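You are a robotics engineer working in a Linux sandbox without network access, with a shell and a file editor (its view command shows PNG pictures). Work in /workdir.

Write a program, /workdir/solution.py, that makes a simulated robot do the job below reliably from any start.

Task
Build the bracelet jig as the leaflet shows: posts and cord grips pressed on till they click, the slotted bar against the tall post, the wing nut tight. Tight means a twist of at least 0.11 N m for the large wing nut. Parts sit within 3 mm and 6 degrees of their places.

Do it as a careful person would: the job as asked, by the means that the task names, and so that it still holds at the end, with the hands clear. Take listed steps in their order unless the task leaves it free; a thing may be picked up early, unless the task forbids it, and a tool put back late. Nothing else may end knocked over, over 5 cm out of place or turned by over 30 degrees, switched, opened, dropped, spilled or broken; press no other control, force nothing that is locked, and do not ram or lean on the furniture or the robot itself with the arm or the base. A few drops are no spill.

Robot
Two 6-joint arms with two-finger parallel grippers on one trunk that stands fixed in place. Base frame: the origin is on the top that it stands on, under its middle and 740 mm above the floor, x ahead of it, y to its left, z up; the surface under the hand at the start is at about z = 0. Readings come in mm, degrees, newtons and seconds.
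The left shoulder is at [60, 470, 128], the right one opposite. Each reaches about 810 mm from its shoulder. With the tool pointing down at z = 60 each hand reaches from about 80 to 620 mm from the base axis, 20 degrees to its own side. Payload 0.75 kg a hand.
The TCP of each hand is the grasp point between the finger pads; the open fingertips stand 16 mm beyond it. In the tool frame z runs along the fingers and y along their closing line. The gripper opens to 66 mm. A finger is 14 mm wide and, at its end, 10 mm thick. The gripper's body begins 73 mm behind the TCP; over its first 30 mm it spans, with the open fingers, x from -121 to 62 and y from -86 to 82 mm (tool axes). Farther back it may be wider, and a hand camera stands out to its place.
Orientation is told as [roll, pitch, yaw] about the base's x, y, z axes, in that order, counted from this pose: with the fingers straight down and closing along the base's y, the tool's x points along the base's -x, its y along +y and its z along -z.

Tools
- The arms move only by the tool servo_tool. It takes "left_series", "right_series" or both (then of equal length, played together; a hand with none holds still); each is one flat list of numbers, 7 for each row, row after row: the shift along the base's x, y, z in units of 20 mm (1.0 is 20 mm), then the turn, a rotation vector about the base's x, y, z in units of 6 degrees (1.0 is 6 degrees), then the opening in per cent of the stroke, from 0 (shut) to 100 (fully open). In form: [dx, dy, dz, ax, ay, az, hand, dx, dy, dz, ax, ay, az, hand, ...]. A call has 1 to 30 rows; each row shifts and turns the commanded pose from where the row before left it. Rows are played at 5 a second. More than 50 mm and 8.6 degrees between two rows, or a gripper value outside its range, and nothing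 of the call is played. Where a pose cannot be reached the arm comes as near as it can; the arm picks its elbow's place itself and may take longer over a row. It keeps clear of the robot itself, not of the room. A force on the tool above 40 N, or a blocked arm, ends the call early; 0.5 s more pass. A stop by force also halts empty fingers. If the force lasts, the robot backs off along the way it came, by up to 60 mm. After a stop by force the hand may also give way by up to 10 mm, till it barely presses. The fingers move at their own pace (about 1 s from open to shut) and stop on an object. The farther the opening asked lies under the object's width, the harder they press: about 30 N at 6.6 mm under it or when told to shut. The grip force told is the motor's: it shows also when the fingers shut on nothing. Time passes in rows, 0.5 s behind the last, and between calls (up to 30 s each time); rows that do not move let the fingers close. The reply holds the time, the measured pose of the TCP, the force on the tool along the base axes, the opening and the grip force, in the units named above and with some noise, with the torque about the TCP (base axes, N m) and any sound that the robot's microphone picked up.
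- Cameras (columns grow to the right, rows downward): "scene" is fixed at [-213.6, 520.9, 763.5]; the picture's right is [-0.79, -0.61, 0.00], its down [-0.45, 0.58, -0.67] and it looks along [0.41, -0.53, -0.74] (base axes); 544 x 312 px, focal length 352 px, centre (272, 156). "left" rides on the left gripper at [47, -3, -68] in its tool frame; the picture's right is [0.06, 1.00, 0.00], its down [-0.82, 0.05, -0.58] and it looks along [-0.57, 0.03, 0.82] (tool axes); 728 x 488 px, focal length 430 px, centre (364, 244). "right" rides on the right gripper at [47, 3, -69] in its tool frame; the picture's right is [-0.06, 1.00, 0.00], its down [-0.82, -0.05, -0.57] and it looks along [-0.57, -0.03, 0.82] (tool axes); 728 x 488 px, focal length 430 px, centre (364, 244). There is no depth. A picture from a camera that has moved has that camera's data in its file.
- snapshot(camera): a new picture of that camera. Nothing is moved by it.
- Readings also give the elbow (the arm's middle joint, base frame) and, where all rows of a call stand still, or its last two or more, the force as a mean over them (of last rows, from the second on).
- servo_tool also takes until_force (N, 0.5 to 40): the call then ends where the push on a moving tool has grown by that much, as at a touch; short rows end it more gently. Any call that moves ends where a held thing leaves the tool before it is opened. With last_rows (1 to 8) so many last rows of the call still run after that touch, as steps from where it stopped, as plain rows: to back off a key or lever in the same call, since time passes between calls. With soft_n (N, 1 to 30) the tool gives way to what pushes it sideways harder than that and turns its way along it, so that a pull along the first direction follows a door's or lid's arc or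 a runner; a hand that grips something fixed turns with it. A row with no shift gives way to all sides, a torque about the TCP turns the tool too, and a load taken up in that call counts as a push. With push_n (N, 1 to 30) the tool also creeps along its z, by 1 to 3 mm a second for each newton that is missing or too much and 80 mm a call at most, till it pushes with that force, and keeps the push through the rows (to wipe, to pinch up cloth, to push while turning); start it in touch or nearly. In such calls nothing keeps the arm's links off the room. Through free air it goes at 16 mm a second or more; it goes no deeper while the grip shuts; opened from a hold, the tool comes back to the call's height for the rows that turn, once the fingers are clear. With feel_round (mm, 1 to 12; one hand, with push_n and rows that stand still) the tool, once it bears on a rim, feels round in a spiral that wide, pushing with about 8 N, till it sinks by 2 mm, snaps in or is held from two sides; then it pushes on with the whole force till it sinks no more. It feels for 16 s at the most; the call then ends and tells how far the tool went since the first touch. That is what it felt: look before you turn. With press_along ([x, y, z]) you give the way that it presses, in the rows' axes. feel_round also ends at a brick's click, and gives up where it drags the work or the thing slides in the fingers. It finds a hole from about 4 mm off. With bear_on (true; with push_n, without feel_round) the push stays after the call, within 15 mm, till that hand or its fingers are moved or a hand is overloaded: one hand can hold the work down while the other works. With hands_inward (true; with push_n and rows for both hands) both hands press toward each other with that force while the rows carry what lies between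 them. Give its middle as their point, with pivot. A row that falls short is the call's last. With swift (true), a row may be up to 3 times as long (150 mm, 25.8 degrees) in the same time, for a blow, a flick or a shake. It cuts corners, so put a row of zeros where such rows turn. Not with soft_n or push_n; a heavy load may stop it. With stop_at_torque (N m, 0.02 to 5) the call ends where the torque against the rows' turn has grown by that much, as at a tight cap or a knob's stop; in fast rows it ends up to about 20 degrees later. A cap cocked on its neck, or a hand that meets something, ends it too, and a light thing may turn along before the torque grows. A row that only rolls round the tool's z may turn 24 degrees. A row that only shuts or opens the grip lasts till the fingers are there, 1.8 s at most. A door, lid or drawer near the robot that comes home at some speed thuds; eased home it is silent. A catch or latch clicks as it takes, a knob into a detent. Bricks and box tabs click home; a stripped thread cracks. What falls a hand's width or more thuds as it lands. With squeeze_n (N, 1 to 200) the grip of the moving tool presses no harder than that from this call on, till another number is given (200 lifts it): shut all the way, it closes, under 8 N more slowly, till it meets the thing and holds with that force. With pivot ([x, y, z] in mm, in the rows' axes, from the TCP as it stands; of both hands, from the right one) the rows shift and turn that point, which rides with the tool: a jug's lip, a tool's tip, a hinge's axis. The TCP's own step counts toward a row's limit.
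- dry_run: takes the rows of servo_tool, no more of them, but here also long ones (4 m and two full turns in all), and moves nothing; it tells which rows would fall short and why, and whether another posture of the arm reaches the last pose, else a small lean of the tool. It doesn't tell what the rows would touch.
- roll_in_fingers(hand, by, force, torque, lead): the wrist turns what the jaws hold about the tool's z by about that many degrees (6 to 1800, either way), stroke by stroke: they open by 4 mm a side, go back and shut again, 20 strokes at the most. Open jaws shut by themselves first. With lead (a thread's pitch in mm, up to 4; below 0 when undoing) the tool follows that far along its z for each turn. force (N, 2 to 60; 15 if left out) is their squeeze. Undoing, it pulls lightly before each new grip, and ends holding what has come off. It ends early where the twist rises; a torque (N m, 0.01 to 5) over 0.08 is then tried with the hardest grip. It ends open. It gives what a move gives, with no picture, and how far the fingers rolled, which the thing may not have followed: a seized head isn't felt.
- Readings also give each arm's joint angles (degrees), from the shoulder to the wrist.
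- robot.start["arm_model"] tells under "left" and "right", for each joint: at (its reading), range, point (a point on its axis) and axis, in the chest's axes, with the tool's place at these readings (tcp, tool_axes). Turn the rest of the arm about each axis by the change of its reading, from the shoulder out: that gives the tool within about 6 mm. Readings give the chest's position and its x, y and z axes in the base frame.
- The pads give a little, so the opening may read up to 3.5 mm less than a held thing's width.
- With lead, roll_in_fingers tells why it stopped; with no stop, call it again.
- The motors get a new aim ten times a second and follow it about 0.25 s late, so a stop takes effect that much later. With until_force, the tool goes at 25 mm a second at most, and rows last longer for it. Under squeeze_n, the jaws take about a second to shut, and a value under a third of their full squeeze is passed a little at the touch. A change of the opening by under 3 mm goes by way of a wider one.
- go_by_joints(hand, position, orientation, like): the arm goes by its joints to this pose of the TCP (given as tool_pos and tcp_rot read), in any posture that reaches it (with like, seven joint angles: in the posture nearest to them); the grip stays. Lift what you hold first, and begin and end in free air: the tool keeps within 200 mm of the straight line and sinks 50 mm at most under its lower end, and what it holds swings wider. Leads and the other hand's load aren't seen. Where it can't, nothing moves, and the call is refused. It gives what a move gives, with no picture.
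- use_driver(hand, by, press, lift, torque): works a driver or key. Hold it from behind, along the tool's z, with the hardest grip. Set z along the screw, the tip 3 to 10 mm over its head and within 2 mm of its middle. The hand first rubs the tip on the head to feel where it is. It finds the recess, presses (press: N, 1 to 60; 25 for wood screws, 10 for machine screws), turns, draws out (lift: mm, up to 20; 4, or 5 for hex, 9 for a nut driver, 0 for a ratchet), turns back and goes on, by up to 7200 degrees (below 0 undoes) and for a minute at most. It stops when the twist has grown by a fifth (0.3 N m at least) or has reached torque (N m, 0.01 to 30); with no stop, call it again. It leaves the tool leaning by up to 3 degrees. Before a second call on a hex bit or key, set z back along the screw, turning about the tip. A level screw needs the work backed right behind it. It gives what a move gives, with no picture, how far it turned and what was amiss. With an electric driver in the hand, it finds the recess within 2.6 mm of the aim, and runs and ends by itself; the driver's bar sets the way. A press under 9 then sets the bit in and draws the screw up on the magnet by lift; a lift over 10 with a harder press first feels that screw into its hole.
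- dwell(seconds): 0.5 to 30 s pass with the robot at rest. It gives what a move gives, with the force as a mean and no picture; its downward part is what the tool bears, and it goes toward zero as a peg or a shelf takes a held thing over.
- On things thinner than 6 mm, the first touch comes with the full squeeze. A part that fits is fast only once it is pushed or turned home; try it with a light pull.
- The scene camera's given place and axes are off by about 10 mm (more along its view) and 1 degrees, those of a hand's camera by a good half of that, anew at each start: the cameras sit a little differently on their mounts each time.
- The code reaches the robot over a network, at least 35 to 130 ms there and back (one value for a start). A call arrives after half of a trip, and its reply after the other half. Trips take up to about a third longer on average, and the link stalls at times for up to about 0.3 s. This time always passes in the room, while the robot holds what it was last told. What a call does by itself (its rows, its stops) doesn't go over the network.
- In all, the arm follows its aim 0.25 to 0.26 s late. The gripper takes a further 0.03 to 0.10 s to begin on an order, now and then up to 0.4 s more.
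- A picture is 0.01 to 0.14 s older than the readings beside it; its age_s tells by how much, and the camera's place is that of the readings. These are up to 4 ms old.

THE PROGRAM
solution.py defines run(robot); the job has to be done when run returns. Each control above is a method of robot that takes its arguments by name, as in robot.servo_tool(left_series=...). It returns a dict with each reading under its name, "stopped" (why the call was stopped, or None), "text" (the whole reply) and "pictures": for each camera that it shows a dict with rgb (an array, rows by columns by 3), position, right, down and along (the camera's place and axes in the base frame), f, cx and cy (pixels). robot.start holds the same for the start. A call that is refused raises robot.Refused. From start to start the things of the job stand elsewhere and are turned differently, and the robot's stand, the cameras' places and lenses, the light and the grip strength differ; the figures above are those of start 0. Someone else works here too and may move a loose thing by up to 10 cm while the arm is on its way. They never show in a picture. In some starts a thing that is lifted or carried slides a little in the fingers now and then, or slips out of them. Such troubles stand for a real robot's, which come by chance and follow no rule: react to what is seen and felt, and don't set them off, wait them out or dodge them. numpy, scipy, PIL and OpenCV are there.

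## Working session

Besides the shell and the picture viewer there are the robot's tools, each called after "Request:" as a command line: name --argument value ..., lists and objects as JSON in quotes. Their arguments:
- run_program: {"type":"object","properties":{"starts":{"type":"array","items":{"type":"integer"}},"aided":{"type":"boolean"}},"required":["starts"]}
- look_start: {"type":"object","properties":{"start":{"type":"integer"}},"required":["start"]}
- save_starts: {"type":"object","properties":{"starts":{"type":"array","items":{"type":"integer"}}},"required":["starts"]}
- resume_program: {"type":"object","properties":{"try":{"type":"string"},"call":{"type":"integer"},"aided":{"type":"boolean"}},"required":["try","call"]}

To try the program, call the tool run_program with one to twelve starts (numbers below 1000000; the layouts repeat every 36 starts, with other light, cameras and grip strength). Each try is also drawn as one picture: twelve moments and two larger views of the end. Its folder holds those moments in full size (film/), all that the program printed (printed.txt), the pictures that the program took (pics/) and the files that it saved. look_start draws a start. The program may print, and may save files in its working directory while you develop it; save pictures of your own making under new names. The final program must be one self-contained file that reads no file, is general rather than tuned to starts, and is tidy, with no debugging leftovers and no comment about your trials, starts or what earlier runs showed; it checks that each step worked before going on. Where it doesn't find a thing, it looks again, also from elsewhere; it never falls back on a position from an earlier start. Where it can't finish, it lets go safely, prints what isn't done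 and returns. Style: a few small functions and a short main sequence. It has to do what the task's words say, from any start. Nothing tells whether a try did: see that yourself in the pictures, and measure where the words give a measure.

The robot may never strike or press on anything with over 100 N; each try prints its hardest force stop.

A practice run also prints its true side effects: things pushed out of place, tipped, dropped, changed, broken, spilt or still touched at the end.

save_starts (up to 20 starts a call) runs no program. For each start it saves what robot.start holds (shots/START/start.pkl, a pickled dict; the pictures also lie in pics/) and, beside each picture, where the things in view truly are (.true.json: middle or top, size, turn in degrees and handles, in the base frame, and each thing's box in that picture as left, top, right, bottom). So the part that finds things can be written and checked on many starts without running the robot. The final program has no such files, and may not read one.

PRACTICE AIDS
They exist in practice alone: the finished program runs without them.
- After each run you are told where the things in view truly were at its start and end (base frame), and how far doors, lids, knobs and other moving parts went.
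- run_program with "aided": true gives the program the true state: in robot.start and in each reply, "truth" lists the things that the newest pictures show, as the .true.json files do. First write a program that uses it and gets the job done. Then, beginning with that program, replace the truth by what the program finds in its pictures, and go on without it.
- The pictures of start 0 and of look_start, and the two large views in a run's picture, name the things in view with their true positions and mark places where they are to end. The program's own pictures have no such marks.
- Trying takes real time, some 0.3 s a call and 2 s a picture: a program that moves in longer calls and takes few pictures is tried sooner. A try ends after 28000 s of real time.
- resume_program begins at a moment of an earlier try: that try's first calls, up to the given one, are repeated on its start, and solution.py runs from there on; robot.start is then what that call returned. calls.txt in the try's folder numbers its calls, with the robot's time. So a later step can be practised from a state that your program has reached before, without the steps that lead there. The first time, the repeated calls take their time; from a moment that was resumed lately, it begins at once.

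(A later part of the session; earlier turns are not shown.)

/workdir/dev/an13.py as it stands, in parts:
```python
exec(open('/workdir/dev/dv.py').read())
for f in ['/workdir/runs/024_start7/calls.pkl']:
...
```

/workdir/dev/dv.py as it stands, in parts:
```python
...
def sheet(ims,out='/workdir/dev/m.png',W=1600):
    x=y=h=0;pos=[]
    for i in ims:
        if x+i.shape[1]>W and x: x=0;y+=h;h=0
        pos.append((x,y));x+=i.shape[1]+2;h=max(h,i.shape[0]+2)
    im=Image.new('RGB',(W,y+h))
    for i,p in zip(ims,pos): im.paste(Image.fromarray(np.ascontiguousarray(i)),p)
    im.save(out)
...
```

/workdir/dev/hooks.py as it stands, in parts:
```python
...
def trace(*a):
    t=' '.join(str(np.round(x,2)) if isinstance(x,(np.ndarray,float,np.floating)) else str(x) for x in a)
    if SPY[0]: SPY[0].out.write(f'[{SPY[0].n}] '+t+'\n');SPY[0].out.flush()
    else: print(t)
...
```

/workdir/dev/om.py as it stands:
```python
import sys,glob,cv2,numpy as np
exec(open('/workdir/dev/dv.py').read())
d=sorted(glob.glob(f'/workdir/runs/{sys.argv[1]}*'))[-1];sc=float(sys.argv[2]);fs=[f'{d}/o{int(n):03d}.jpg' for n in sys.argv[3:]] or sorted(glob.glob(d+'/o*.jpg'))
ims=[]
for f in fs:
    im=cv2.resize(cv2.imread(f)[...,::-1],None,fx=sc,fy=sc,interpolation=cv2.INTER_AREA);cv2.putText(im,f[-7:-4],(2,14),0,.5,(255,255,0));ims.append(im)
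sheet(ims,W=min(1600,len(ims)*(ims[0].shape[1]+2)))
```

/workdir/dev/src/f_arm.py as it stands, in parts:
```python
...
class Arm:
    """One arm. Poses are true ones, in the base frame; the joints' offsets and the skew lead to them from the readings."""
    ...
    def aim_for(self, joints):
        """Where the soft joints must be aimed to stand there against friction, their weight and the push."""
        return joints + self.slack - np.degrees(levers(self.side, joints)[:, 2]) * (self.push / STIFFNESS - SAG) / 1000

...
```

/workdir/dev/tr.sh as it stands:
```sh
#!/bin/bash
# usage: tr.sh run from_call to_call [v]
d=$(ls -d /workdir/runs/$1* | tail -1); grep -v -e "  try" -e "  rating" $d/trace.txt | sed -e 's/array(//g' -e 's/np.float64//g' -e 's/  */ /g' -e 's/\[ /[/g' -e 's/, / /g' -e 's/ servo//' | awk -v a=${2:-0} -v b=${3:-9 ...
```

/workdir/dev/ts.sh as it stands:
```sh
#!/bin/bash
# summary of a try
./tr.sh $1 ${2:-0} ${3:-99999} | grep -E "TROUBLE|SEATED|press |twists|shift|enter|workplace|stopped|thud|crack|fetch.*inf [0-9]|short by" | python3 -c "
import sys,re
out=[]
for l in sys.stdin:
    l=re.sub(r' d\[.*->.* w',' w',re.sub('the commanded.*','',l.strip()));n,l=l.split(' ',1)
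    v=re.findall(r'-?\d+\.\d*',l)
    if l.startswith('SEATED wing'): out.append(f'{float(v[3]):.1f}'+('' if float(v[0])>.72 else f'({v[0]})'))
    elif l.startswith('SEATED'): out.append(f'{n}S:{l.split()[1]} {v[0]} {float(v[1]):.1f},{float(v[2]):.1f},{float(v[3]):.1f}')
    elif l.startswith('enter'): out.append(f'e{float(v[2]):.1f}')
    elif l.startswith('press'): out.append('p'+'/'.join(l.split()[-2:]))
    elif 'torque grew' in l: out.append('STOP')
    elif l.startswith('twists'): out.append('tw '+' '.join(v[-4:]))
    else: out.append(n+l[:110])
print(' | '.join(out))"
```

```bash
cd /workdir/dev; for s in 29 7 11; do echo "== $s"; ./ts.sh 045_start$s | cut -c1-3300; done
```

```text
== 29
[28]workplace inf 16.95 309 | [28]shift base 16 [135. -120. 0.] -75.0 0.0 | e4.3 | p14/1 | [81]S:tall 0.94 0.2,0.2,0.1 | [111]S:bar 0.98 0.1,-0.1,0.1 | e5.7 | [143]S:washer 0.84 -0.1,-0.0,-0.2 | [143]shift wing nut 100 [204.18 -63.36 7. ] 120.0 101.0 | [168]shift wing nut 24 [210. -60. 0.] -60.0 0.0 | [174]TROUBLE the wing nut is not where it was | [205]workplace 7.6 12.15 390 | [205]shift wing nut 47 [210. -60. 0.] -60.0 0.0 | [211]TROUBLE the wing nut is not where it was | [241]workplace 7.59 12.14 390 | [241]shift wing nut 23 [210. 0. 0.] -60.0 0.0 | [247]TROUBLE the wing nut is not where it was | [278]workplace 7.59 12.15 392 | [278]shift wing nut 119 [210. -30. 0.] -120.0 0.0 | #293r n6 w0.0 stopped in row 4 (right hand): the held thing left the tool;  | [293]TROUBLE the right arm was stopped: stopped in row 4 (right hand): the held thing left the tool;  | [325]workplace 7.6 12.25 410 | [325]shift wing nut 28 [204.18 33.36 7. ] 60.0 101.0 | [349]shift wing nut 96 [210. -30. 0.] -120.0 0.0 | [355]TROUBLE the wing nut is not where it was | [387]workplace 7.61 12.62 520 | [387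]shift wing nut 95 [210. -90. 0.] -90.0 0.0 | [389]TROUBLE the wing nut is not where it was | [421]workplace 7.6 12.61 519 | [421]shift wing nut 96 [210. -30. 0.] -120.0 0.0 | [423]TROUBLE the wing nut is not where it was | [455]workplace 7.59 12.6 516 | [455]shift wing nut 119 [210. -30. 0.] -120.0 0.0 | e9.6 | e9.6 | e9.5 | e9.4 | e9.1 | e8.8 | e8.8 | e8.6 | e9.3 | e8.8 | e8.2 | 9.8(0.37) | [706]TROUBLE the wing nut is not on its seat | 4.2(0.38) | [821]TROUBLE not found: wing nut | [905]TROUBLE not found: wing nut
== 7
[28]workplace 9.45 15.96 97 | e5.5 | p14/1 | [56]S:tall 0.92 0.0,0.5,0.1 | [84]S:bar 0.96 -0.3,0.0,0.1 | e5.7 | [103]S:washer 0.87 -0.0,-0.3,0.1 | e5.9 | 6.2 | 5.6 | 5.2 | 4.6 | 4.0 | 3.6 | 3.2 | 2.6 | 2.3 | 1.6 | 1.2 | [244]S:bar 0.95 0.1,0.1,0.2 | 0.2 | -0.2 | STOP | -0.3 | tw 0.17 0.19 0.23 0.3 | [289]S:bar 0.94 -0.9,0.1,0.2 | e3.5 | p14/1 | [313]S:short 0.92 -0.1,0.4,0.2 | e3.8 | p14/1 | [333]S:red 0.97 -0.2,0.3,-0.5 | e5.4 | p14/1 | [372]S:green 0.92 -0.1,-0.0,0.0
== 11
[28]workplace 12.81 17.11 194 | e4.6 | p14/1 | [53]S:tall 0.95 0.2,0.3,0.4 | #60r n6 w0.0 stopped in row 6 (right hand): the held thing left the tool;  | [60]TROUBLE the right arm was stopped: stopped in row 6 (right hand): the held thing left the tool;  | [92]workplace 12.24 17.94 258 | [129]S:bar 0.95 0.2,0.1,0.1 | e7.4 | [175]S:washer 0.91 -0.0,0.5,-0.1 | e7.3 | 5.9 | 5.3 | 4.8 | 4.4 | 3.9 | 3.4 | 3.0 | 2.5 | 1.8 | 1.2 | 0.9 | [342]S:bar 0.98 1.4,0.0,-0.2 | [365]S:bar 0.98 1.5,0.0,-0.2 | [388]S:bar 0.98 1.5,0.0,-0.1 | [407]S:bar 0.98 1.5,0.0,-0.1 | [422]TROUBLE the bar does not stay against the tall post | -0.2 | [455]workplace 7.48 9.39 985 | -0.4 | 0.4 | STOP | [490]TROUBLE the base is not where it was | -0.3 | [523]workplace 8.41 9.39 1089 | -0.5 | 0.3 | STOP | [544]S:bar 0.98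 1.5,0.0,-0.2 | [554]S:bar 0.98 1.5,0.0,-0.1 | [563]S:bar 0.98 1.5,0.0,-0.1 | [576]S:bar 0.98 1.5,0.0,-0.0 | [584]TROUBLE the bar does not stay against the tall post | -0.4 | [617]workplace 8.39 9.38 1087 | -0.5 | -0.0 | STOP | [640]S:bar 0.98 1.8,0.1,0.2 | [650]S:bar 0.98 1.6,0.1,-0.1 | [660]S:bar 0.96 1.6,0.1,-0.1 | [672]S:bar 0.98 1.4,0.1,-0.1 | [679]TROUBLE the bar does not stay against the tall post | -0.3 | [712]workplace 16.04 9.62 1110 | [712]shift base 16 [235. 30. 0.] -150.0 0.0 | 0.2 | 0.3 | STOP | [758]S:bar 0.95 1.1,-0.0,-0.0 | [768]S:bar 0.96 1.0,0.0,0.1 | 0.5 | 0.0 | STOP | 0.4 | tw 0.07 0.09 0.09 0.07 | [818]TROUBLE the base is not where it was | 1.1 | 1.2 | 0.0 | STOP | [885]S:bar 0.95 1.0,0.0,0.2 | [895]S:bar 0.96 2.5,0.1,0.4 | [911]S:bar 0.96 2.4,0.1,0.4 | [923]S:bar 0.97 2.5,0.1,0.4 | [935]TROUBLE the bar does not stay against the tall post | 0.8 | 0.7 | -0.3 | STOP | [999]S:bar 0.96 2.3,0.1,0.3 | [1011]S:bar 0.97 2.4,0.1,0.3 | [1022]S:bar 0.97 2.5,0.1,0.4 | [1032]S:bar 0.97 2.9,0.1,0.5 | [1046]TROUBLE the bar does not stay against the tall post | 0.9 | 0.6 | 0.0 | STOP | [1108]S:bar 0.95 1.1,-0.1,0.1 | [1122]S:bar 0.96 1.3,-0.0,0.1 | [1132]S:bar 0.95 1.3,-0.0,0.1 | [1141]S:bar 0.96 1.2,-0.0,0.0 | [1153]TROUBLE the bar does not stay against the tall post | 1.0 | 0.6 | -0.2 | STOP | [1220]S:bar 0.96 1.4,-0.1,0.0 | [1230]S:bar 0.95 1.3,-0.0,-0.0 | [1240]S:bar 0.95 1.4,-0.0,0.0 | [1252]S:bar 0.96 1.4,-0.0,0.1 | [1263]TROUBLE the bar does not stay against the tall post
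```

```bash
cd /workdir/dev; cat > tg.py <<'EOF'
# true gap of the bar over a run
import sys,glob,pickle,numpy as np
d=sorted(glob.glob(f'/workdir/runs/{sys.argv[1]}*'))[-1];out=[]
for f in sorted(glob.glob(d+'/lk*.pkl'),key=lambda f:int(f.split('lk')[1][:-4])):
    c=pickle.load(open(f,'rb'));T={t['name']:t for t in c['truth'] or []}
    if 'bar' in c['rest']['seats'] and 'ruled jig base' in T and 'slotted jig bar' in T and c['n']<int(sys.argv[2]):
        b,r=T['ruled jig base'],T['slotted jig bar'];a=np.radians(b['yaw'])
        out.append(f"{c['n']}:{(np.subtract(r['centre'],b['centre'])[:2]@[np.cos(a),np.sin(a)]-9):.1f}")
print(*out)
EOF
python3 tg.py 045_start11 560; W=150 ./tr.sh 045_start11 342 365 v | grep -v -e truth -e miss | cut -c1-130 | head -30; python3 om.py 045_start11 0.7 129 342 
```

```text
129:1.0 132:1.0 134:1.0 138:1.0 141:1.0 145:1.0 154:1.0 157:1.0 162:1.0 175:0.0 178:0.0 180:0.0 184:0.0 187:0.0 197:0.0 201:0.0 209:0.0 213:0.0 222:1.0 232:1.0 243:2.0 253:2.0 263:1.0 273:2.0 283:1.0 293:1.0 309:1.0 319:1.0 329:1.0 342:2.0 351:2.0 365:1.0 374:1.0 388:2.0 397:2.0 407:1.0 413:1.0 455:1.0 460:1.0 473:1.0 490:1.2 523:1.2 528:1.2 534:1.2 544:1.2 547:1.2 554:1.4 556:1.4
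[342] look base ([0.91 0.76]) [0.97 -1.22 -0.12 -0.53 0.23 -0.32]))
[342] SEATED bar 0.98 [1.44 0.02 -0.21 0.47 0.09 0.14]
 #343 r n6 d[-2.4 -6.2 -29.9] -> [106.1 -131.4 71.0] [4.4 -0.5 79.8] F[0.5 0.2 3.5] Tz0.1 w58.3 
 #344 r n5 d[-0. 2.7 6.3] -> [105.7 -131.3 71.2] [4.4 -0.5 79.1] F[0.6 2.5 -1.0] Tz-0.01 w58.3 
 #345 r n5 d[0.3 0.3 2.1] -> [105.2 -131.8 71.5] [4.4 -0.5 79.7] F[0.1 -1.0 -4.2] Tz-0.07 w58.3 
 #346 r n5 d[1.3 1. -1.5] -> [105.8 -129.2 71.5] [4.3 -1.1 79.7] F[1.2 4.7 0.2] Tz-0.03 w58.3 
 #347 r n5 d[-0. -1.9 -0.1] -> [105.3 -129.3 71.5] [4.5 -1.2 79.8] F[1.3 6.4 -2.2] Tz0.05 w58.3 
 #348 r n5 d[1.1 0.4 -0. ] -> [106.7 -129.5 71.6] [4.5 -1.2 79.7] F[-0.3 2.4 -2.4] Tz-0.04 w58.3 
 #349 r n5 d[-1.3 0.1 -0. ] -> [106.6 -129.6 71.7] [4.5 -1.2 79.7] F[1.0 3.7 -1.6] Tz0.03 w58.3 
 #350 r n5 d[-0.4 0.1 -0. ] -> [106.6 -129.7 71.7] [4.5 -1.1 79.7] F[0.4 3.0 -2.0] Tz0.04 w58.3 
[351] look base ([0.87 0.65]) [-0.28 0.07 -0.12 -0.44 0.29 -0.04]))
 #352 r n5 d[0.1 -3.1 -26.8] -> [106.9 -132.1 49.8] [4.2 -0.4 79.2] F[0.3 0.8 4.5] Tz-0.02 w58.3 
 #353 r n5 d[-0.2 4.1 9.2] -> [105.5 -132.0 50.5] [4.2 -0.5 79.5] F[1.6 5.5 -3.4] Tz0.0 w58.3 
 #354 r n5 d[1.8 -0. 1.1] -> [105.6 -131.8 51.4] [4.3 -0.6 79.5] F[0.5 1.2 -4.8] Tz0.04 w58.3 
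 #355 r n5 d[1.1 0.9 -1.7] -> [107.7 -129.3 51.6] [4.4 -1.4 79.1] F[1.4 6.5 -2.3] Tz0.04 w58.3 
 #356 r n5 d[-1.6 -1. -0.1] -> [107.5 -129.3 51.7] [4.3 -1.4 79.0] F[0.9 6.4 -3.7] Tz-0.04 w58.3 
 #357 r n5 d[-0.3 0. -0. ] -> [107.5 -129.4 51.8] [4.3 -1.4 79.0] F[0.8 5.8 -3.8] Tz-0.07 w58.3 
 #358 r n5 d[-0.3 0. -0.1] -> [106.1 -129.3 51.9] [4.3 -1.4 79.0] F[2.1 8.5 -3.1] Tz-0.01 w58.3 
 #359 r n5 d[1.9 -0.4 -0.1] -> [106.5 -129.5 52.0] [4.3 -1.4 79.0] F[0.2 7.3 -2.6] Tz-0.03 w58.3 
 #360 r n5 d[0. 0. 0.] -> [106.8 -129.7 52.0] [4.3 -1.4 79.0] F[1.1 5.0 0.6] Tz-0.05 w40.8 
 #361 r n7 d[-0.3 4.1 -6.5] -> [107.6 -126.8 51.9] [4.3 -1.6 79.0] F[-1.5 -8.0 5.0] Tz-0.03 w40.8 
 #362 r n5 d[0. 0. -0.] -> [107.6 -126.9 51.0] [4.3 -1.5 79.0] F[-0.8 -2.7 2.9] Tz0.01 w56.0 
 #363 r n7 d[-1.7 -1.5 50.3] -> [105.5 -129.3 92.2] [4.5 -1.2 79.5] F[1.1 1.4 -6.2] Tz-0.01 w56.0 
[363] travel right [114.44 -137.59 94.7 ] 17.54
 #364 r n7 d[0.2 -3.7 1.3] -> [104.8 -132.5 94.4] [4.7 -0.5 80.0] F[0.5 3.5 -6.2] Tz-0.02 w57.9 
[365] look base ([0.89 0.74]) [-2.93 -0.24 0.08 -0.35 0.37 -0.12]))
[365] SEATED bar 0.98 [1.51 0.02 -0.17 0.44 -0.14 0.12]
```

View /workdir/dev/m.png

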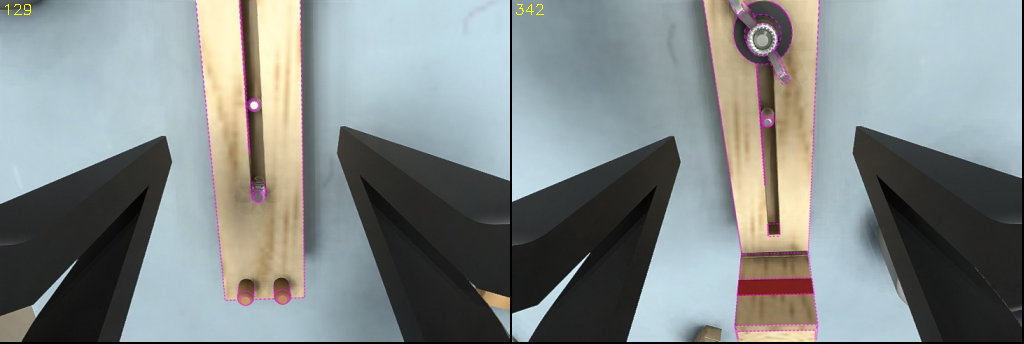

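```bash
cd /workdir/dev; W=140 ./tr.sh 045_start11 473 490 v | grep -v -e miss | tail -16;  W=140 ./tr.sh 045_start11 790 818 v | grep -v -e miss | sed -n '1,9p;26,40p'
```

```text
 #479 r n5 d[-0.4 0. -0.2] -> [104.1 -153.6 63.1] [3.3 -2.9 111.7] F[-0.7 -6.8 -0.2] Tz-0.04 w47.5 
 #480 r n5 d[1.5 0.6 4.9] -> [104.2 -153.6 63.4] [3.2 -2.9 111.8] F[0.8 2.0 -4.6] Tz-0.05 w47.5 
 #481 r n5 d[1.1 0.1 1.9] -> [105.4 -153.9 64.2] [2.9 -2.7 111.8] F[0.1 2.1 -6.1] Tz-0.06 w47.5 
 #482 r n5 d[-1.1 0.2 -0.6] -> [105.0 -153.6 64.6] [3.0 -2.8 111.8] F[0.4 4.8 -3.6] Tz0.07 w47.5 
 #483 r n5 d[0. 0. 0.] -> [104.6 -153.3 64.9] [3.1 -3.0 111.9] F[1.5 3.2 -0.1] Tz0.03 w12.3 
[483] hub 12.3 [1.43 1.35 1.8 -0.09 0.02 -0.14]
 #484 r n7 d[-3.5 -8.9 -15.1] -> [104.7 -153.7 63.1] [2.6 -3.7 111.8] F[1.9 5.6 15.5] Tz0.06 w12.4 
 #485 r n28 d[0. 0. 0.] {'stop_at_torque': 0.08} -> [101.9 -155.2 61.5] [3.9 -0.3 65.8] F[0.2 -0.5 1.1] Tz-0.09 w11.7 stopped in row 7 (righ
 #486 r n7 d[0. 0. 0.] -> [102.0 -155.2 61.6] [3.9 -0.3 66.0] F[-0.7 -0.6 1.3] Tz-0.06 w11.7 
 #487 r n5 d[0. 0. 0.] -> [104.1 -155.4 61.8] [3.8 -0.4 66.0] F[0.6 -1.9 0.7] Tz-0.02 w47.6 
 #488 r n7 d[-1.7 0.6 49.7] -> [100.8 -156.1 105.4] [4.3 0.2 67.5] F[1.5 1.7 -5.4] Tz0.0 w47.9 
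[488] travel right [116.38 -131.54 94.91] 18
 #489 r n9 d[7.1 32.7 -13.4] -> [106.4 -124.4 98.3] [4.6 -1.1 80.4] F[-1.8 -7.7 0.3] Tz0.08 w57.9 
[490] look base ([0.44 0.77]) [-3.15 -14.27 0.39 -1.51 -0.27 0.17]))
[490] truth ruledjigba:[105,-108,27]y-97t0z[0,54]
[490] TROUBLE the base is not where it was
 #790 l n5 d[0. 0. 0.] -> [203.1 17.3 61.3] [0.7 1.6 -8.5] F[-0.5 3.9 -0.6] Tz0.03 w47.8 
 #791 l n6 d[0. -0. 0.] -> [202.7 16.7 61.3] [0.1 1.7 -21.4] F[-1.6 4.4 -1.6] Tz-0.01 w47.8 
[792] look base ([0.85 0.45]) [0.24 -0.21 -0.22 -0.29 -0.22 1.15]))
[792] truth ruledjigba:[238,37,27]y-148t0z[0,54]
[792] SEATED wing nut 0.81 [0.16 -0.23 0.37 -0. 0.27 -20.6 ]
 #793 l n9 d[0. 0. 0.] -> [203.2 16.8 61.4] [1.1 1.2 13.0] F[-1.1 3.0 -0.1] Tz0.04 w47.8 
 #794 l n5 d[1.4 -0.1 11.2] -> [203.2 18.2 63.9] [1.4 1.1 13.2] F[1.6 -4.8 -5.6] Tz-0.01 w47.8 
 #795 l n5 d[0. 0. 0.] -> [203.2 18.6 65.0] [1.3 1.1 13.5] F[3.0 -10.4 0.2] Tz0.0 w11.9 
[795] hub 11.9 [0.04 0.89 0.36 -0.19 -0.03 -0.34]
 #812 l n5 d[-0. 0. 0.] -> [204.6 18.2 61.1] [0.0 1.9 -40.7] F[-0.7 4.0 11.5] Tz0.09 w11.8 
 #813 l n5 d[0. 0. 0.] -> [204.5 18.2 61.1] [-0.1 1.9 -44.3] F[-1.2 3.4 12.0] Tz0.09 w11.8 
 #814 l n5 d[-0. 0. -0.] -> [204.2 17.9 61.0] [-0.2 1.9 -47.7] F[-1.8 2.6 12.7] Tz0.07 w11.8 
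[814] twists [0.04 -0.03 -0.04 0.01 0.02 -0.02 0.08 0.11 0.1 0.08 0.07 0.06 0.08 0.07 0.07 0.09 0.09 0.07]
 #815 l n7 d[2.3 -5.2 15.1] -> [204.3 17.9 61.0] [-0.3 2.0 -47.3] F[0.0 0.5 0.1] Tz-0.09 w11.8 
 #816 l n5 d[0. -0. -0.] -> [202.5 16.6 60.9] [-0.2 1.7 -47.2] F[2.2 -7.6 2.1] Tz-0.01 w47.4 
 #817 l n8 d[0. -0. 0.] -> [204.5 17.7 60.8] [0.6 1.5 -21.8] F[2.5 -5.5 2.3] Tz-0.07 w47.6 
[818] look base ([0.55 0.43]) [-26.03 -7.11 -0.56 0.06 -0.15 -1.16]))
[818] truth ruledjigba:[247,51,27]y-150t0z[0,54]
[818] TROUBLE the base is not where it was
```

```bash
cd /workdir/dev; W=150 ./tr.sh 045_start29 168 293 | grep -E "option|look wing|truth|grip|held|found wing" | head -32; python3 om.py 045_start29 0.5 171 174 211 247 389 423
```

```text
[168] look wing nut ([0.71 0.97]) [-4.31 0.25 1.32 0.07 10.05 -1.95]))
[168] truth largewingn:[207,-60,5]y128t101z[-6,17]
[168] option wing nut left 24 33 120.0 139.0
[174] look wing nut ([0.56 0.75]) [-1.11 -1.46 3.42 -0.3  -2.09 0.03]))
[174] truth largewingn:[207,-60,5]y128t101z[-6,17]
[205] option wing nut left 47 33 110.0 149.0
[211] look wing nut ([0.55 0.85]) [-0.87 0.71 1.95 0.12 -2.18 0.38]))
[211] truth largewingn:[207,-60,5]y128t101z[-6,17]
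[241] option wing nut left 23 33 130.0 129.0
[247] look wing nut ([0.54 0.75]) [-0.48 -3.07 1.95 -0.29 -2.34 0.49]))
[247] truth largewingn:[207,-60,5]y128t101z[-6,17]
[278] option wing nut right 47 33 110.0 149.0
[281] look wing nut ([0.73 0.99]) [-0.47 -0.14 -0.08 0.06 2.45 -0.47]))
[281] truth largewingn:[207,-60,5]y128t101z[-6,17]
[283] look wing nut ([0.71 0.99]) [-0.04 -0.16 0.12 0.12 -0.21 0.03]))
[283] truth largewingn:[207,-60,5]y128t101z[-6,17]
[292] grip 31.4 [1.88 0.97 -3.79 -0.33 0.01 0.33]
 #293 r n6 d[1.8 4.3 40.1] -> [207.3 -58.0 26.6] [-3.0 33.5 38.3] F[-1.0 -4.2 0.0] Tz-0.02 w0.0 stopped in row 4 (right hand): the held thing left the
[293] TROUBLE the right arm was stopped: stopped in row 4 (right hand): the held thing left the tool; the commanded pose is now the measured one[ WARN:0@0.578] global loadsave.cpp:275 findDecoder imread_('/workdir/runs/045_start29/o171.jpg'): can't open/read file: check file path/integrity
Traceback (most recent call last):
  File "/workdir/dev/om.py", line 6, in <module>
    im=cv2.resize(cv2.imread(f)[...,::-1],None,fx=sc,fy=sc,interpolation=cv2.INTER_AREA);cv2.putText(im,f[-7:-4],(2,14),0,.5,(255,255,0));ims.append(im)
                  ~~~~~~~~~~~~~^^^^^^^^^^
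TypeError: 'NoneType' object is not subscriptable
```

```bash
cd /workdir/dev; cat > oz.py <<'EOF'
# zoomed crops round the overlay: oz.py run half scale calls...
import sys
exec(open('/workdir/dev/dv.py').read())
d=sorted(glob.glob(f'/workdir/runs/{sys.argv[1]}*'))[-1];h=int(sys.argv[2]);sc=float(sys.argv[3]);ims=[]
for n in sys.argv[4:]:
    im=cv2.imread(f'{d}/o{int(n):03d}.jpg')[...,::-1].astype(int);m=((im[...,0]-im[...,1]>45)&(im[...,2]-im[...,1]>45))|((im[...,2]-im[...,0]>110))
    v,u=[int(np.median(a)) for a in np.nonzero(m)] if m.any() else (244,364)
    c=cv2.resize(im[max(v-h,0):v+h,max(u-h,0):u+h].astype('uint8'),None,fx=sc,fy=sc,interpolation=cv2.INTER_CUBIC);cv2.putText(c,n,(2,14),0,.5,(255,255,0));ims.append(c)
sheet(ims,W=min(1600,sum(i.shape[1]+2 for i in ims)))
EOF
python3 oz.py 045_start29 85 1.5 168 174 211 247 283 389; W=140 ./tr.sh 045_start29 283 293 v | grep -v -e miss -e truth;  W=140 ./tr.sh 045_start11 795 799 v | tail -4
```

```text
[283] look wing nut ([0.71 0.99]) [-0.04 -0.16 0.12 0.12 -0.21 0.03]))
 #284 r n6 d[-10.1 -7.4 -21.2] -> [216.2 -56.0 17.5] [-1.2 31.0 38.6] F[8.1 14.4 -0.3] Tz-0.01 w48.9 
 #285 r n5 d[-2.5 -0.7 -11.2] -> [216.1 -56.0 17.4] [-1.0 31.2 38.7] F[-2.2 -6.5 7.4] Tz0.07 w48.9 
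 #286 r n5 d[-1.4 0.3 -3.6] -> [216.1 -55.9 17.4] [-1.1 31.2 38.6] F[0.5 -2.8 12.9] Tz0.06 w48.9 
 #287 r n5 d[-2.2 -0.4 -4.1] -> [216.1 -55.8 17.4] [-1.2 31.5 38.7] F[-0.2 -9.1 16.6] Tz-0.15 w49.0 
 #288 r n5 d[-2.2 -3.4 -3.5] -> [216.1 -55.8 17.4] [-1.1 31.5 38.7] F[7.4 6.2 22.5] Tz0.14 w49.0 
 #289 r n5 d[-0. -0.9 -1.4] -> [216.1 -55.8 17.4] [-1.1 31.4 38.7] F[7.7 8.7 23.0] Tz0.25 w49.0 
 #290 r n5 d[0.1 -0.2 -0.5] -> [216.0 -55.9 17.4] [-1.0 31.2 38.7] F[8.4 11.0 24.4] Tz0.32 w49.0 
 #291 r n5 d[0.3 0.2 0.2] -> [216.0 -55.9 17.4] [-1.0 31.2 38.7] F[4.4 3.0 23.7] Tz0.26 w49.0 
 #292 r n5 d[0. -0. 0.] -> [213.7 -54.9 17.2] [-1.2 31.5 38.3] F[1.2 -2.1 21.6] Tz-0.16 w31.4 
[292] grip 31.4 [1.88 0.97 -3.79 -0.33 0.01 0.33]
 #293 r n6 d[1.8 4.3 40.1] -> [207.3 -58.0 26.6] [-3.0 33.5 38.3] F[-1.0 -4.2 0.0] Tz-0.02 w0.0 stopped in row 4 (right hand): the held thin
[293] TROUBLE the right arm was stopped: stopped in row 4 (right hand): the held thing left the tool; the commanded pose is now the measured
 #796 l n7 d[-2.5 6.2 -26.4] -> [203.5 18.9 64.5] [1.4 0.8 14.4] F[0.3 0.7 17.4] Tz-0.02 w11.9 
 #797 l n5 d[0. 0. -0.] -> [203.5 18.8 64.4] [1.4 0.9 11.4] F[-1.2 5.5 16.8] Tz0.04 w11.4 
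 #798 l n5 d[0. 0. 0.] -> [203.4 18.6 62.5] [1.5 1.0 7.6] F[-1.6 3.9 14.7] Tz-0.03 w11.9 
 #799 l n5 d[0. 0. 0.] -> [203.3 18.7 61.3] [1.6 1.2 3.8] F[-0.9 5.3 12.6] Tz-0.04 w11.9 
```

View /workdir/dev/m.png

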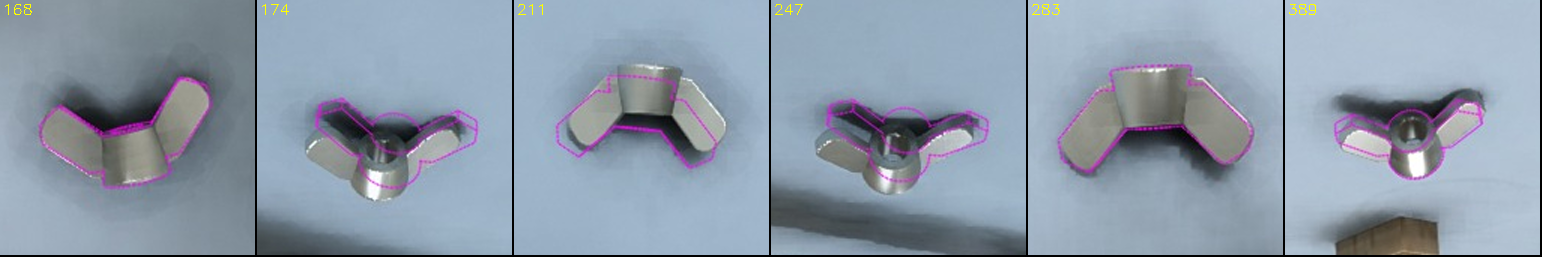

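```bash
cd /workdir/dev; W=160 ./tr.sh 045_start29 455 520 | grep -E "option|look wing|truth|grip|held|found wing|enter|miss" | cut -c1-140| head -34; W=140 ./tr.sh 045_start11 53 60 v | tail -9
```

```text
[455] option wing nut right 47 33 110.0 149.0
[458] look wing nut ([0.67 0.98]) [-0.94 -0.14 0.65 0.05 3.33 -0.64]))
[458] truth largewingn:[206,34,5]y55t101z[-6,17]
[461] look wing nut ([0.69 0.99]) [0.35 -0.56 -0.06 0.05 0.37 -0.02]))
[461] truth largewingn:[206,34,5]y55t101z[-6,17]
[470] grip 31.5 [2.57 2.49 -3.59 -0.52 0.18 0.58]
[472] held wing nut [0.65 0.69 0.74] [-0.63 -0.11 -0.92 0.37 2.8 0.25]
[472] truth largewingn:[204,35,17]y60t102z[6,27]
[475] held wing nut [0.71 0.72 0.72] [-0.09 1.29 -0.58 5.63 0.83 0.96]
[475] truth largewingn:[201,-27,38]y-112t19z[28,48]
[483] look wing nut None
[483] truth largewingn:[199,-30,8]y-112t0z[0,16]
[483] option wing nut right 18 33 180.0 180.0
[486] look wing nut ([0.88 0.96]) [3.04 -3.13 0.14 -0.14 0.02 7.28]))
[486] truth largewingn:[199,-30,8]y-112t0z[0,16]
[488] look wing nut ([0.82 0.98]) [-0.09 0.07 0.09 0.03 -0.05 0.03]))
[488] truth largewingn:[199,-30,8]y-112t0z[0,16]
[496] grip 31.9 [0.75 0.94 0.05 -0.28 -0.5 -0.16]
[498] held wing nut [0.82 0.82 0.49] [0.13 -0.29 0.04 -1.35 -0.21 0.08]
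[498] truth largewingn:[200,-31,30]y-112t1z[22,38]
[500] held wing nut [0.87 0.87 0.87] [0.02 0.23 -0.15 0.57 -0.38 -0.24]
[500] truth ruledjigba:[127,-118,27]y-74t0z[0,54] largewingn:[140,-156,91]y-44t3z[82,100]
[500] miss [-0.11 2.28 24.38 1.86 0.61 -0.03]
[510] held wing nut [0.88 0.87 0.48] [0.01 -0.13 0.12 -0.41 -0.01 0.09]
[510] truth ruledjigba:[127,-118,27]y-74t0z[0,54] largewingn:[140,-155,69]y-44t1z[60,77]
[510] miss [-0.38 1.74 1.71 0.1 -0.13 0.2 ]
[514] held wing nut [0.87 0.87 0.48] [-0.01 -0.03 0.05 -0.03 0.05 0.02]
[514] truth ruledjigba:[127,-118,27]y-74t0z[0,54] largewingn:[140,-155,69]y-44t2z[60,77]
[514] miss [-0.27 1.68 1.9 0.31 -0.31 0.52]
[518] held wing nut [0.85 0.86 0.55] [-0.01 0.09 -0.11 0. 0.17 -0.07]
[518] truth ruledjigba:[127,-118,27]y-74t0z[0,54] largewingn:[141,-155,69]y-44t2z[60,77]
[518] miss [-0.21 2.7 1.66 0.64 -0.28 0.36]
[55] truth slottedjig:[216,-32,12]y79t0z[0,23]
 #56 r n7 d[7.9 14.3 -53.1] -> [211.1 -56.8 46.3] [-4.6 21.9 -108.3] F[-1.4 -5.9 1.9] Tz0.11 w57.9 
[57] look bar ([0.98 0.75]) [0.43 -0.12 0.34 -0.47 -0.35 -0.02]))
[57] truth slottedjig:[216,-32,12]y79t0z[0,23]
 #58 r n6 d[1.2 9. -24.4] -> [213.6 -47.7 21.7] [-4.5 22.5 -108.8] F[-1.7 -5.1 3.6] Tz0.08 w57.9 
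 #59 r n5 d[0. 0. 0.] -> [213.5 -46.9 21.6] [-4.3 22.5 -108.6] F[-1.1 -3.9 2.6] Tz0.03 w40.8 
[59] grip 40.8 [1.15 -0.11 0.93 -0.12 0.36 0.16]
 #60 r n6 d[-1.1 0.8 35.7] -> [210.5 -48.2 46.2] [-4.8 22.2 -108.6] F[0.8 0.9 -0.3] Tz-0.04 w0.0 stopped in row 6 (right hand): the held thi
[60] TROUBLE the right arm was stopped: stopped in row 6 (right hand): the held thing left the tool; the commanded pose is now the measured 
```

```bash
cd /workdir/dev; W=130 ./tr.sh 045_start29 500 530 v | grep -v -e truth -e held | cut -c1-125; grep CHECKP ../runs/045_start29/trace.txt | tail -3
```

```text
[500] look base ([0.91 0.43]) [-0.72 -0.21 0.55 -0.48 0.15 -0.09]))
[500] miss [-0.11 2.28 24.38 1.86 0.61 -0.03]
 #501 r n6 d[-1.1 -2. -29.9] -> [139.3 -158.6 77.7] [0.4 -0.7 45.6] F[-0.1 0.4 4.0] Tz0.02 w31.9 
 #502 r n5 d[0.7 0.7 0. ] -> [139.2 -158.9 76.3] [0.2 -0.5 45.6] F[-1.2 -1.9 2.2] Tz0.02 w31.9 
 #503 r n5 d[0.8 1.1 0. ] -> [139.9 -157.7 75.0] [0.6 -1.0 45.5] F[0.0 4.1 2.6] Tz0.06 w31.9 
 #504 r n5 d[0.6 3.5 11.6] -> [140.6 -157.5 77.7] [0.4 -1.0 45.1] F[0.9 0.9 -6.0] Tz0.01 w31.9 
 #505 r n5 d[-0.5 0.4 0. ] -> [140.2 -157.1 79.0] [0.4 -1.0 45.0] F[0.1 0.2 -6.5] Tz-0.02 w31.9 
 #506 r n5 d[-0.3 -0.7 -0. ] -> [140.6 -157.2 79.5] [0.2 -1.0 45.1] F[0.2 1.0 -5.9] Tz-0.03 w31.9 
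 #507 r n5 d[-0.8 -0.6 -0. ] -> [140.4 -156.9 80.1] [0.3 -1.1 45.2] F[1.0 3.1 -4.6] Tz-0.06 w31.9 
 #508 r n5 d[-0.5 -0.5 -0. ] -> [139.7 -157.7 80.1] [0.1 -0.9 45.5] F[0.2 1.9 -5.1] Tz0.02 w31.9 
 #509 r n7 d[2. 0.2 -3.5] -> [141.0 -155.9 80.2] [0.3 -1.4 45.6] F[1.9 3.6 -0.3] Tz-0.04 w31.9 
[510] look base ([0.88 0.39]) [-0.16 0.07 0.24 -0.38 0.06 0.05]))
[510] miss [-0.38 1.74 1.71 0.1 -0.13 0.2 ]
 #511 r n5 d[-1.5 -1.9 -0.1] -> [140.4 -156.7 80.2] [0.1 -1.3 45.8] F[1.1 2.3 -2.1] Tz0.02 w31.9 
 #512 r n5 d[-0.3 -0.6 -0. ] -> [139.9 -157.6 80.3] [-0.1 -1.1 45.8] F[0.9 2.9 0.1] Tz0.01 w31.9 
 #513 r n7 d[2. 2.6 0.3] -> [141.0 -156.0 80.4] [0.1 -1.6 45.9] F[0.5 3.1 -0.6] Tz-0.03 w31.9 
[514] look base ([0.88 0.38]) [-0.03 -0.02 0.33 -0.29 0.03 -0.02]))
[514] miss [-0.27 1.68 1.9 0.31 -0.31 0.52]
 #515 r n5 d[-1.5 -1.8 -0.1] -> [140.8 -157.1 80.5] [-0.1 -1.5 45.8] F[0.8 2.1 -2.7] Tz0.03 w31.9 
 #516 r n5 d[-0.8 -0.2 -0. ] -> [140.7 -157.3 80.4] [-0.1 -1.4 45.8] F[1.0 5.4 -1.5] Tz0.04 w31.9 
 #517 r n7 d[3.1 2.3 0.2] -> [141.6 -155.4 80.3] [0.0 -1.9 45.8] F[1.2 3.0 -1.4] Tz-0.02 w31.9 
[518] look base ([0.89 0.39]) [-0.18 -0.16 0.21 -0.32 0.09 -0.03]))
[518] miss [-0.21 2.7 1.66 0.64 -0.28 0.36]
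 #519 r n5 d[-2.2 -2.4 -0.1] -> [141.3 -156.3 80.4] [-0.1 -1.8 46.1] F[1.6 4.6 -2.1] Tz0.02 w31.9 
 #520 r n5 d[-1.2 -0.3 -0. ] -> [140.1 -157.2 80.5] [-0.2 -1.5 46.3] F[1.2 1.9 -2.3] Tz0.0 w31.9 
 #521 r n7 d[2.9 2.8 0.3] -> [141.2 -155.6 80.6] [-0.1 -2.1 46.3] F[-0.1 -0.6 0.2] Tz-0.05 w31.9 
[522] look base ([0.88 0.37]) [-0.19 -0.14 0.36 -0.22 0.07 -0.05]))
[522] miss [-0.31 2.34 1.95 0.93 -0.41 0.82]
 #523 r n5 d[-1.9 -2.2 -0.1] -> [141.1 -155.7 80.6] [-0.2 -2.0 46.5] F[1.4 2.4 -0.7] Tz0.02 w31.9 
 #524 r n5 d[-1.1 -0.9 -0.1] -> [139.6 -156.6 80.4] [-0.5 -1.8 46.9] F[-0.3 0.2 -0.8] Tz0.04 w31.9 
 #525 r n5 d[1. -0.9 -5.7] -> [139.5 -156.8 79.6] [0.4 -1.2 45.4] F[0.0 1.3 3.5] Tz0.01 w31.9 
 #526 r n5 d[0.3 -1.7 -0. ] -> [139.9 -158.0 78.6] [0.3 -0.9 45.3] F[-0.4 -0.9 1.2] Tz-0.01 w31.9 
 #527 r n5 d[0.6 1.8 0. ] -> [140.0 -157.7 78.2] [0.3 -1.0 45.2] F[-0.4 -1.0 1.7] Tz0.05 w31.9 
 #528 r n7 d[1. 3.5 3.5] -> [141.5 -155.6 78.3] [0.4 -1.8 45.4] F[0.9 1.3 -0.2] Tz-0.02 w31.9 
 #529 r n9 d[-0.5 -1.9 -12.3] -> [141.1 -155.7 73.2] [0.2 -1.1 45.5] F[-0.9 -1.8 9.3] Tz-0.02 w31.9 
[529] enter wing nut [1.28 2.63 9.56]
 #530 r n9 d[0. 0. 0.1] -> [141.1 -155.6 73.2] [0.2 -1.1 45.5] F[-0.5 -1.7 9.2] Tz0.01 w31.9 
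[530] enter wing nut [1.28 2.73 9.56]
[421] CHECKPOINT [-0.5  0.6 -0.6  0.3 -2.3  1.4 -0.1 -0.  -0.2  0.2 -0.5  0.1] [-0.9  0.1 -0.1  0.5 -0.1 -1.1 -0.1 -0.   0.  -0.1 -0.6 -0.1]
[455] CHECKPOINT [-0.5  0.6 -0.6  0.3 -2.3  1.4 -0.1 -0.  -0.2  0.2 -0.5  0.1] [-0.9  0.1 -0.1  0.5 -0.1 -1.1 -0.1 -0.   0.  -0.1 -0.6 -0.1]
[483] CHECKPOINT [-0.5  0.5 -0.6  0.3 -2.3  1.4 -0.1 -0.  -0.2  0.2 -0.5  0.1] [-0.9  0.1 -0.1  0.5 -0.1 -1.1 -0.   0.   0.  -0.1 -0.6 -0. ]
```

```bash
cd /workdir/dev; cat > te.py <<'EOF'
import sys
exec(open('/workdir/dev/dv.py').read())
for r in sys.argv[1:]:
    d=sorted(glob.glob(f'/workdir/runs/{r}*'))[-1];stops={'left':[0],'right':[0]}
    for l in open(d+'/trace.txt'):
        if 'stopped in' in l and l.startswith('   #'): stops['left' if l.split()[2]=='l' else 'right'].append(int(l.split()[0][1:]))
    G=collections.defaultdict(list)
    for f in glob.glob(d+'/lk*.pkl'):
        c=pickle.load(open(f,'rb'));a=Arm.__new__(Arm);a.__dict__.update(c['arms'][c['side']=='right'])
        if np.abs(a.slack[1])>0.01: G[a.side,max(s for s in stops[a.side] if s<c['n'])].append(a.aim-a.aim_for(a.joints))
    for k in sorted(G): print(r,k,len(G[k]),np.median(G[k],0),np.std(G[k],0))
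EOF
python3 te.py 044_start3 044_start10 044_start6 045_start7 045_start29
```

```text
044_start3 ('left', 0) 17 [ 0.02 -0.21 -0.03  0.04 -0.15  0.26] [0.12 0.22 0.4  0.13 0.32 0.19]
044_start3 ('left', 315) 11 [-0.05 -0.17  0.09  0.   -0.17  1.07] [0.17 0.38 0.38 0.24 0.27 0.24]
044_start3 ('right', 0) 19 [-0.04 -0.25 -0.19 -0.03  0.06 -0.25] [0.18 0.24 0.28 0.17 0.33 0.37]
044_start10 ('left', 0) 7 [-0.   -0.37 -0.12  0.06  0.03 -0.06] [0.11 0.23 0.69 0.15 0.57 0.16]
044_start10 ('left', 276) 11 [-0.02  0.06  0.26  0.19 -0.41  0.38] [0.11 0.37 0.41 0.09 0.33 0.25]
044_start10 ('right', 0) 14 [-0.07 -0.27  0.08 -0.05 -0.25 -0.05] [0.17 0.2  0.29 0.1  0.23 0.27]
044_start10 ('right', 246) 5 [-0.   -0.52  0.1  -0.25 -0.11 -0.12] [0.24 0.36 0.89 0.07 0.73 0.25]
044_start6 ('left', 0) 12 [ 0.05 -0.1  -0.11  0.18 -0.13 -0.13] [0.2  0.18 0.31 0.18 0.31 0.2 ]
044_start6 ('right', 0) 18 [ 0.04 -0.7   0.34  0.01 -0.13 -0.39] [0.13 0.31 0.28 0.07 0.26 0.17]
044_start6 ('right', 361) 11 [-0.   -0.52  0.2  -0.04 -0.39  0.56] [0.12 0.26 0.23 0.12 0.24 0.21]
045_start7 ('left', 0) 20 [-0.07  0.   -0.11  0.12 -0.26 -0.16] [0.21 0.3  0.37 0.22 0.33 0.35]
045_start7 ('right', 0) 6 [ 0.15 -0.47  0.4  -0.07 -0.39  0.29] [0.14 0.15 0.19 0.08 0.17 0.15]
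045_start7 ('right', 264) 11 [-0.08 -0.1   0.24  0.05 -0.25  0.51] [0.18 0.32 0.2  0.13 0.2  0.27]
045_start29 ('left', 0) 8 [ 0.   -0.35  0.2  -0.02 -0.45  0.01] [0.1  0.31 0.54 0.19 0.6  0.24]
045_start29 ('right', 0) 28 [-0.02 -0.3  -0.02 -0.07 -0.02  0.02] [0.19 0.22 0.27 0.17 0.31 0.31]
045_start29 ('right', 293) 18 [ 0.03 -0.62  0.73  0.46 -0.14 -0.15] [0.3  0.54 0.5  0.79 0.88 0.58]
```

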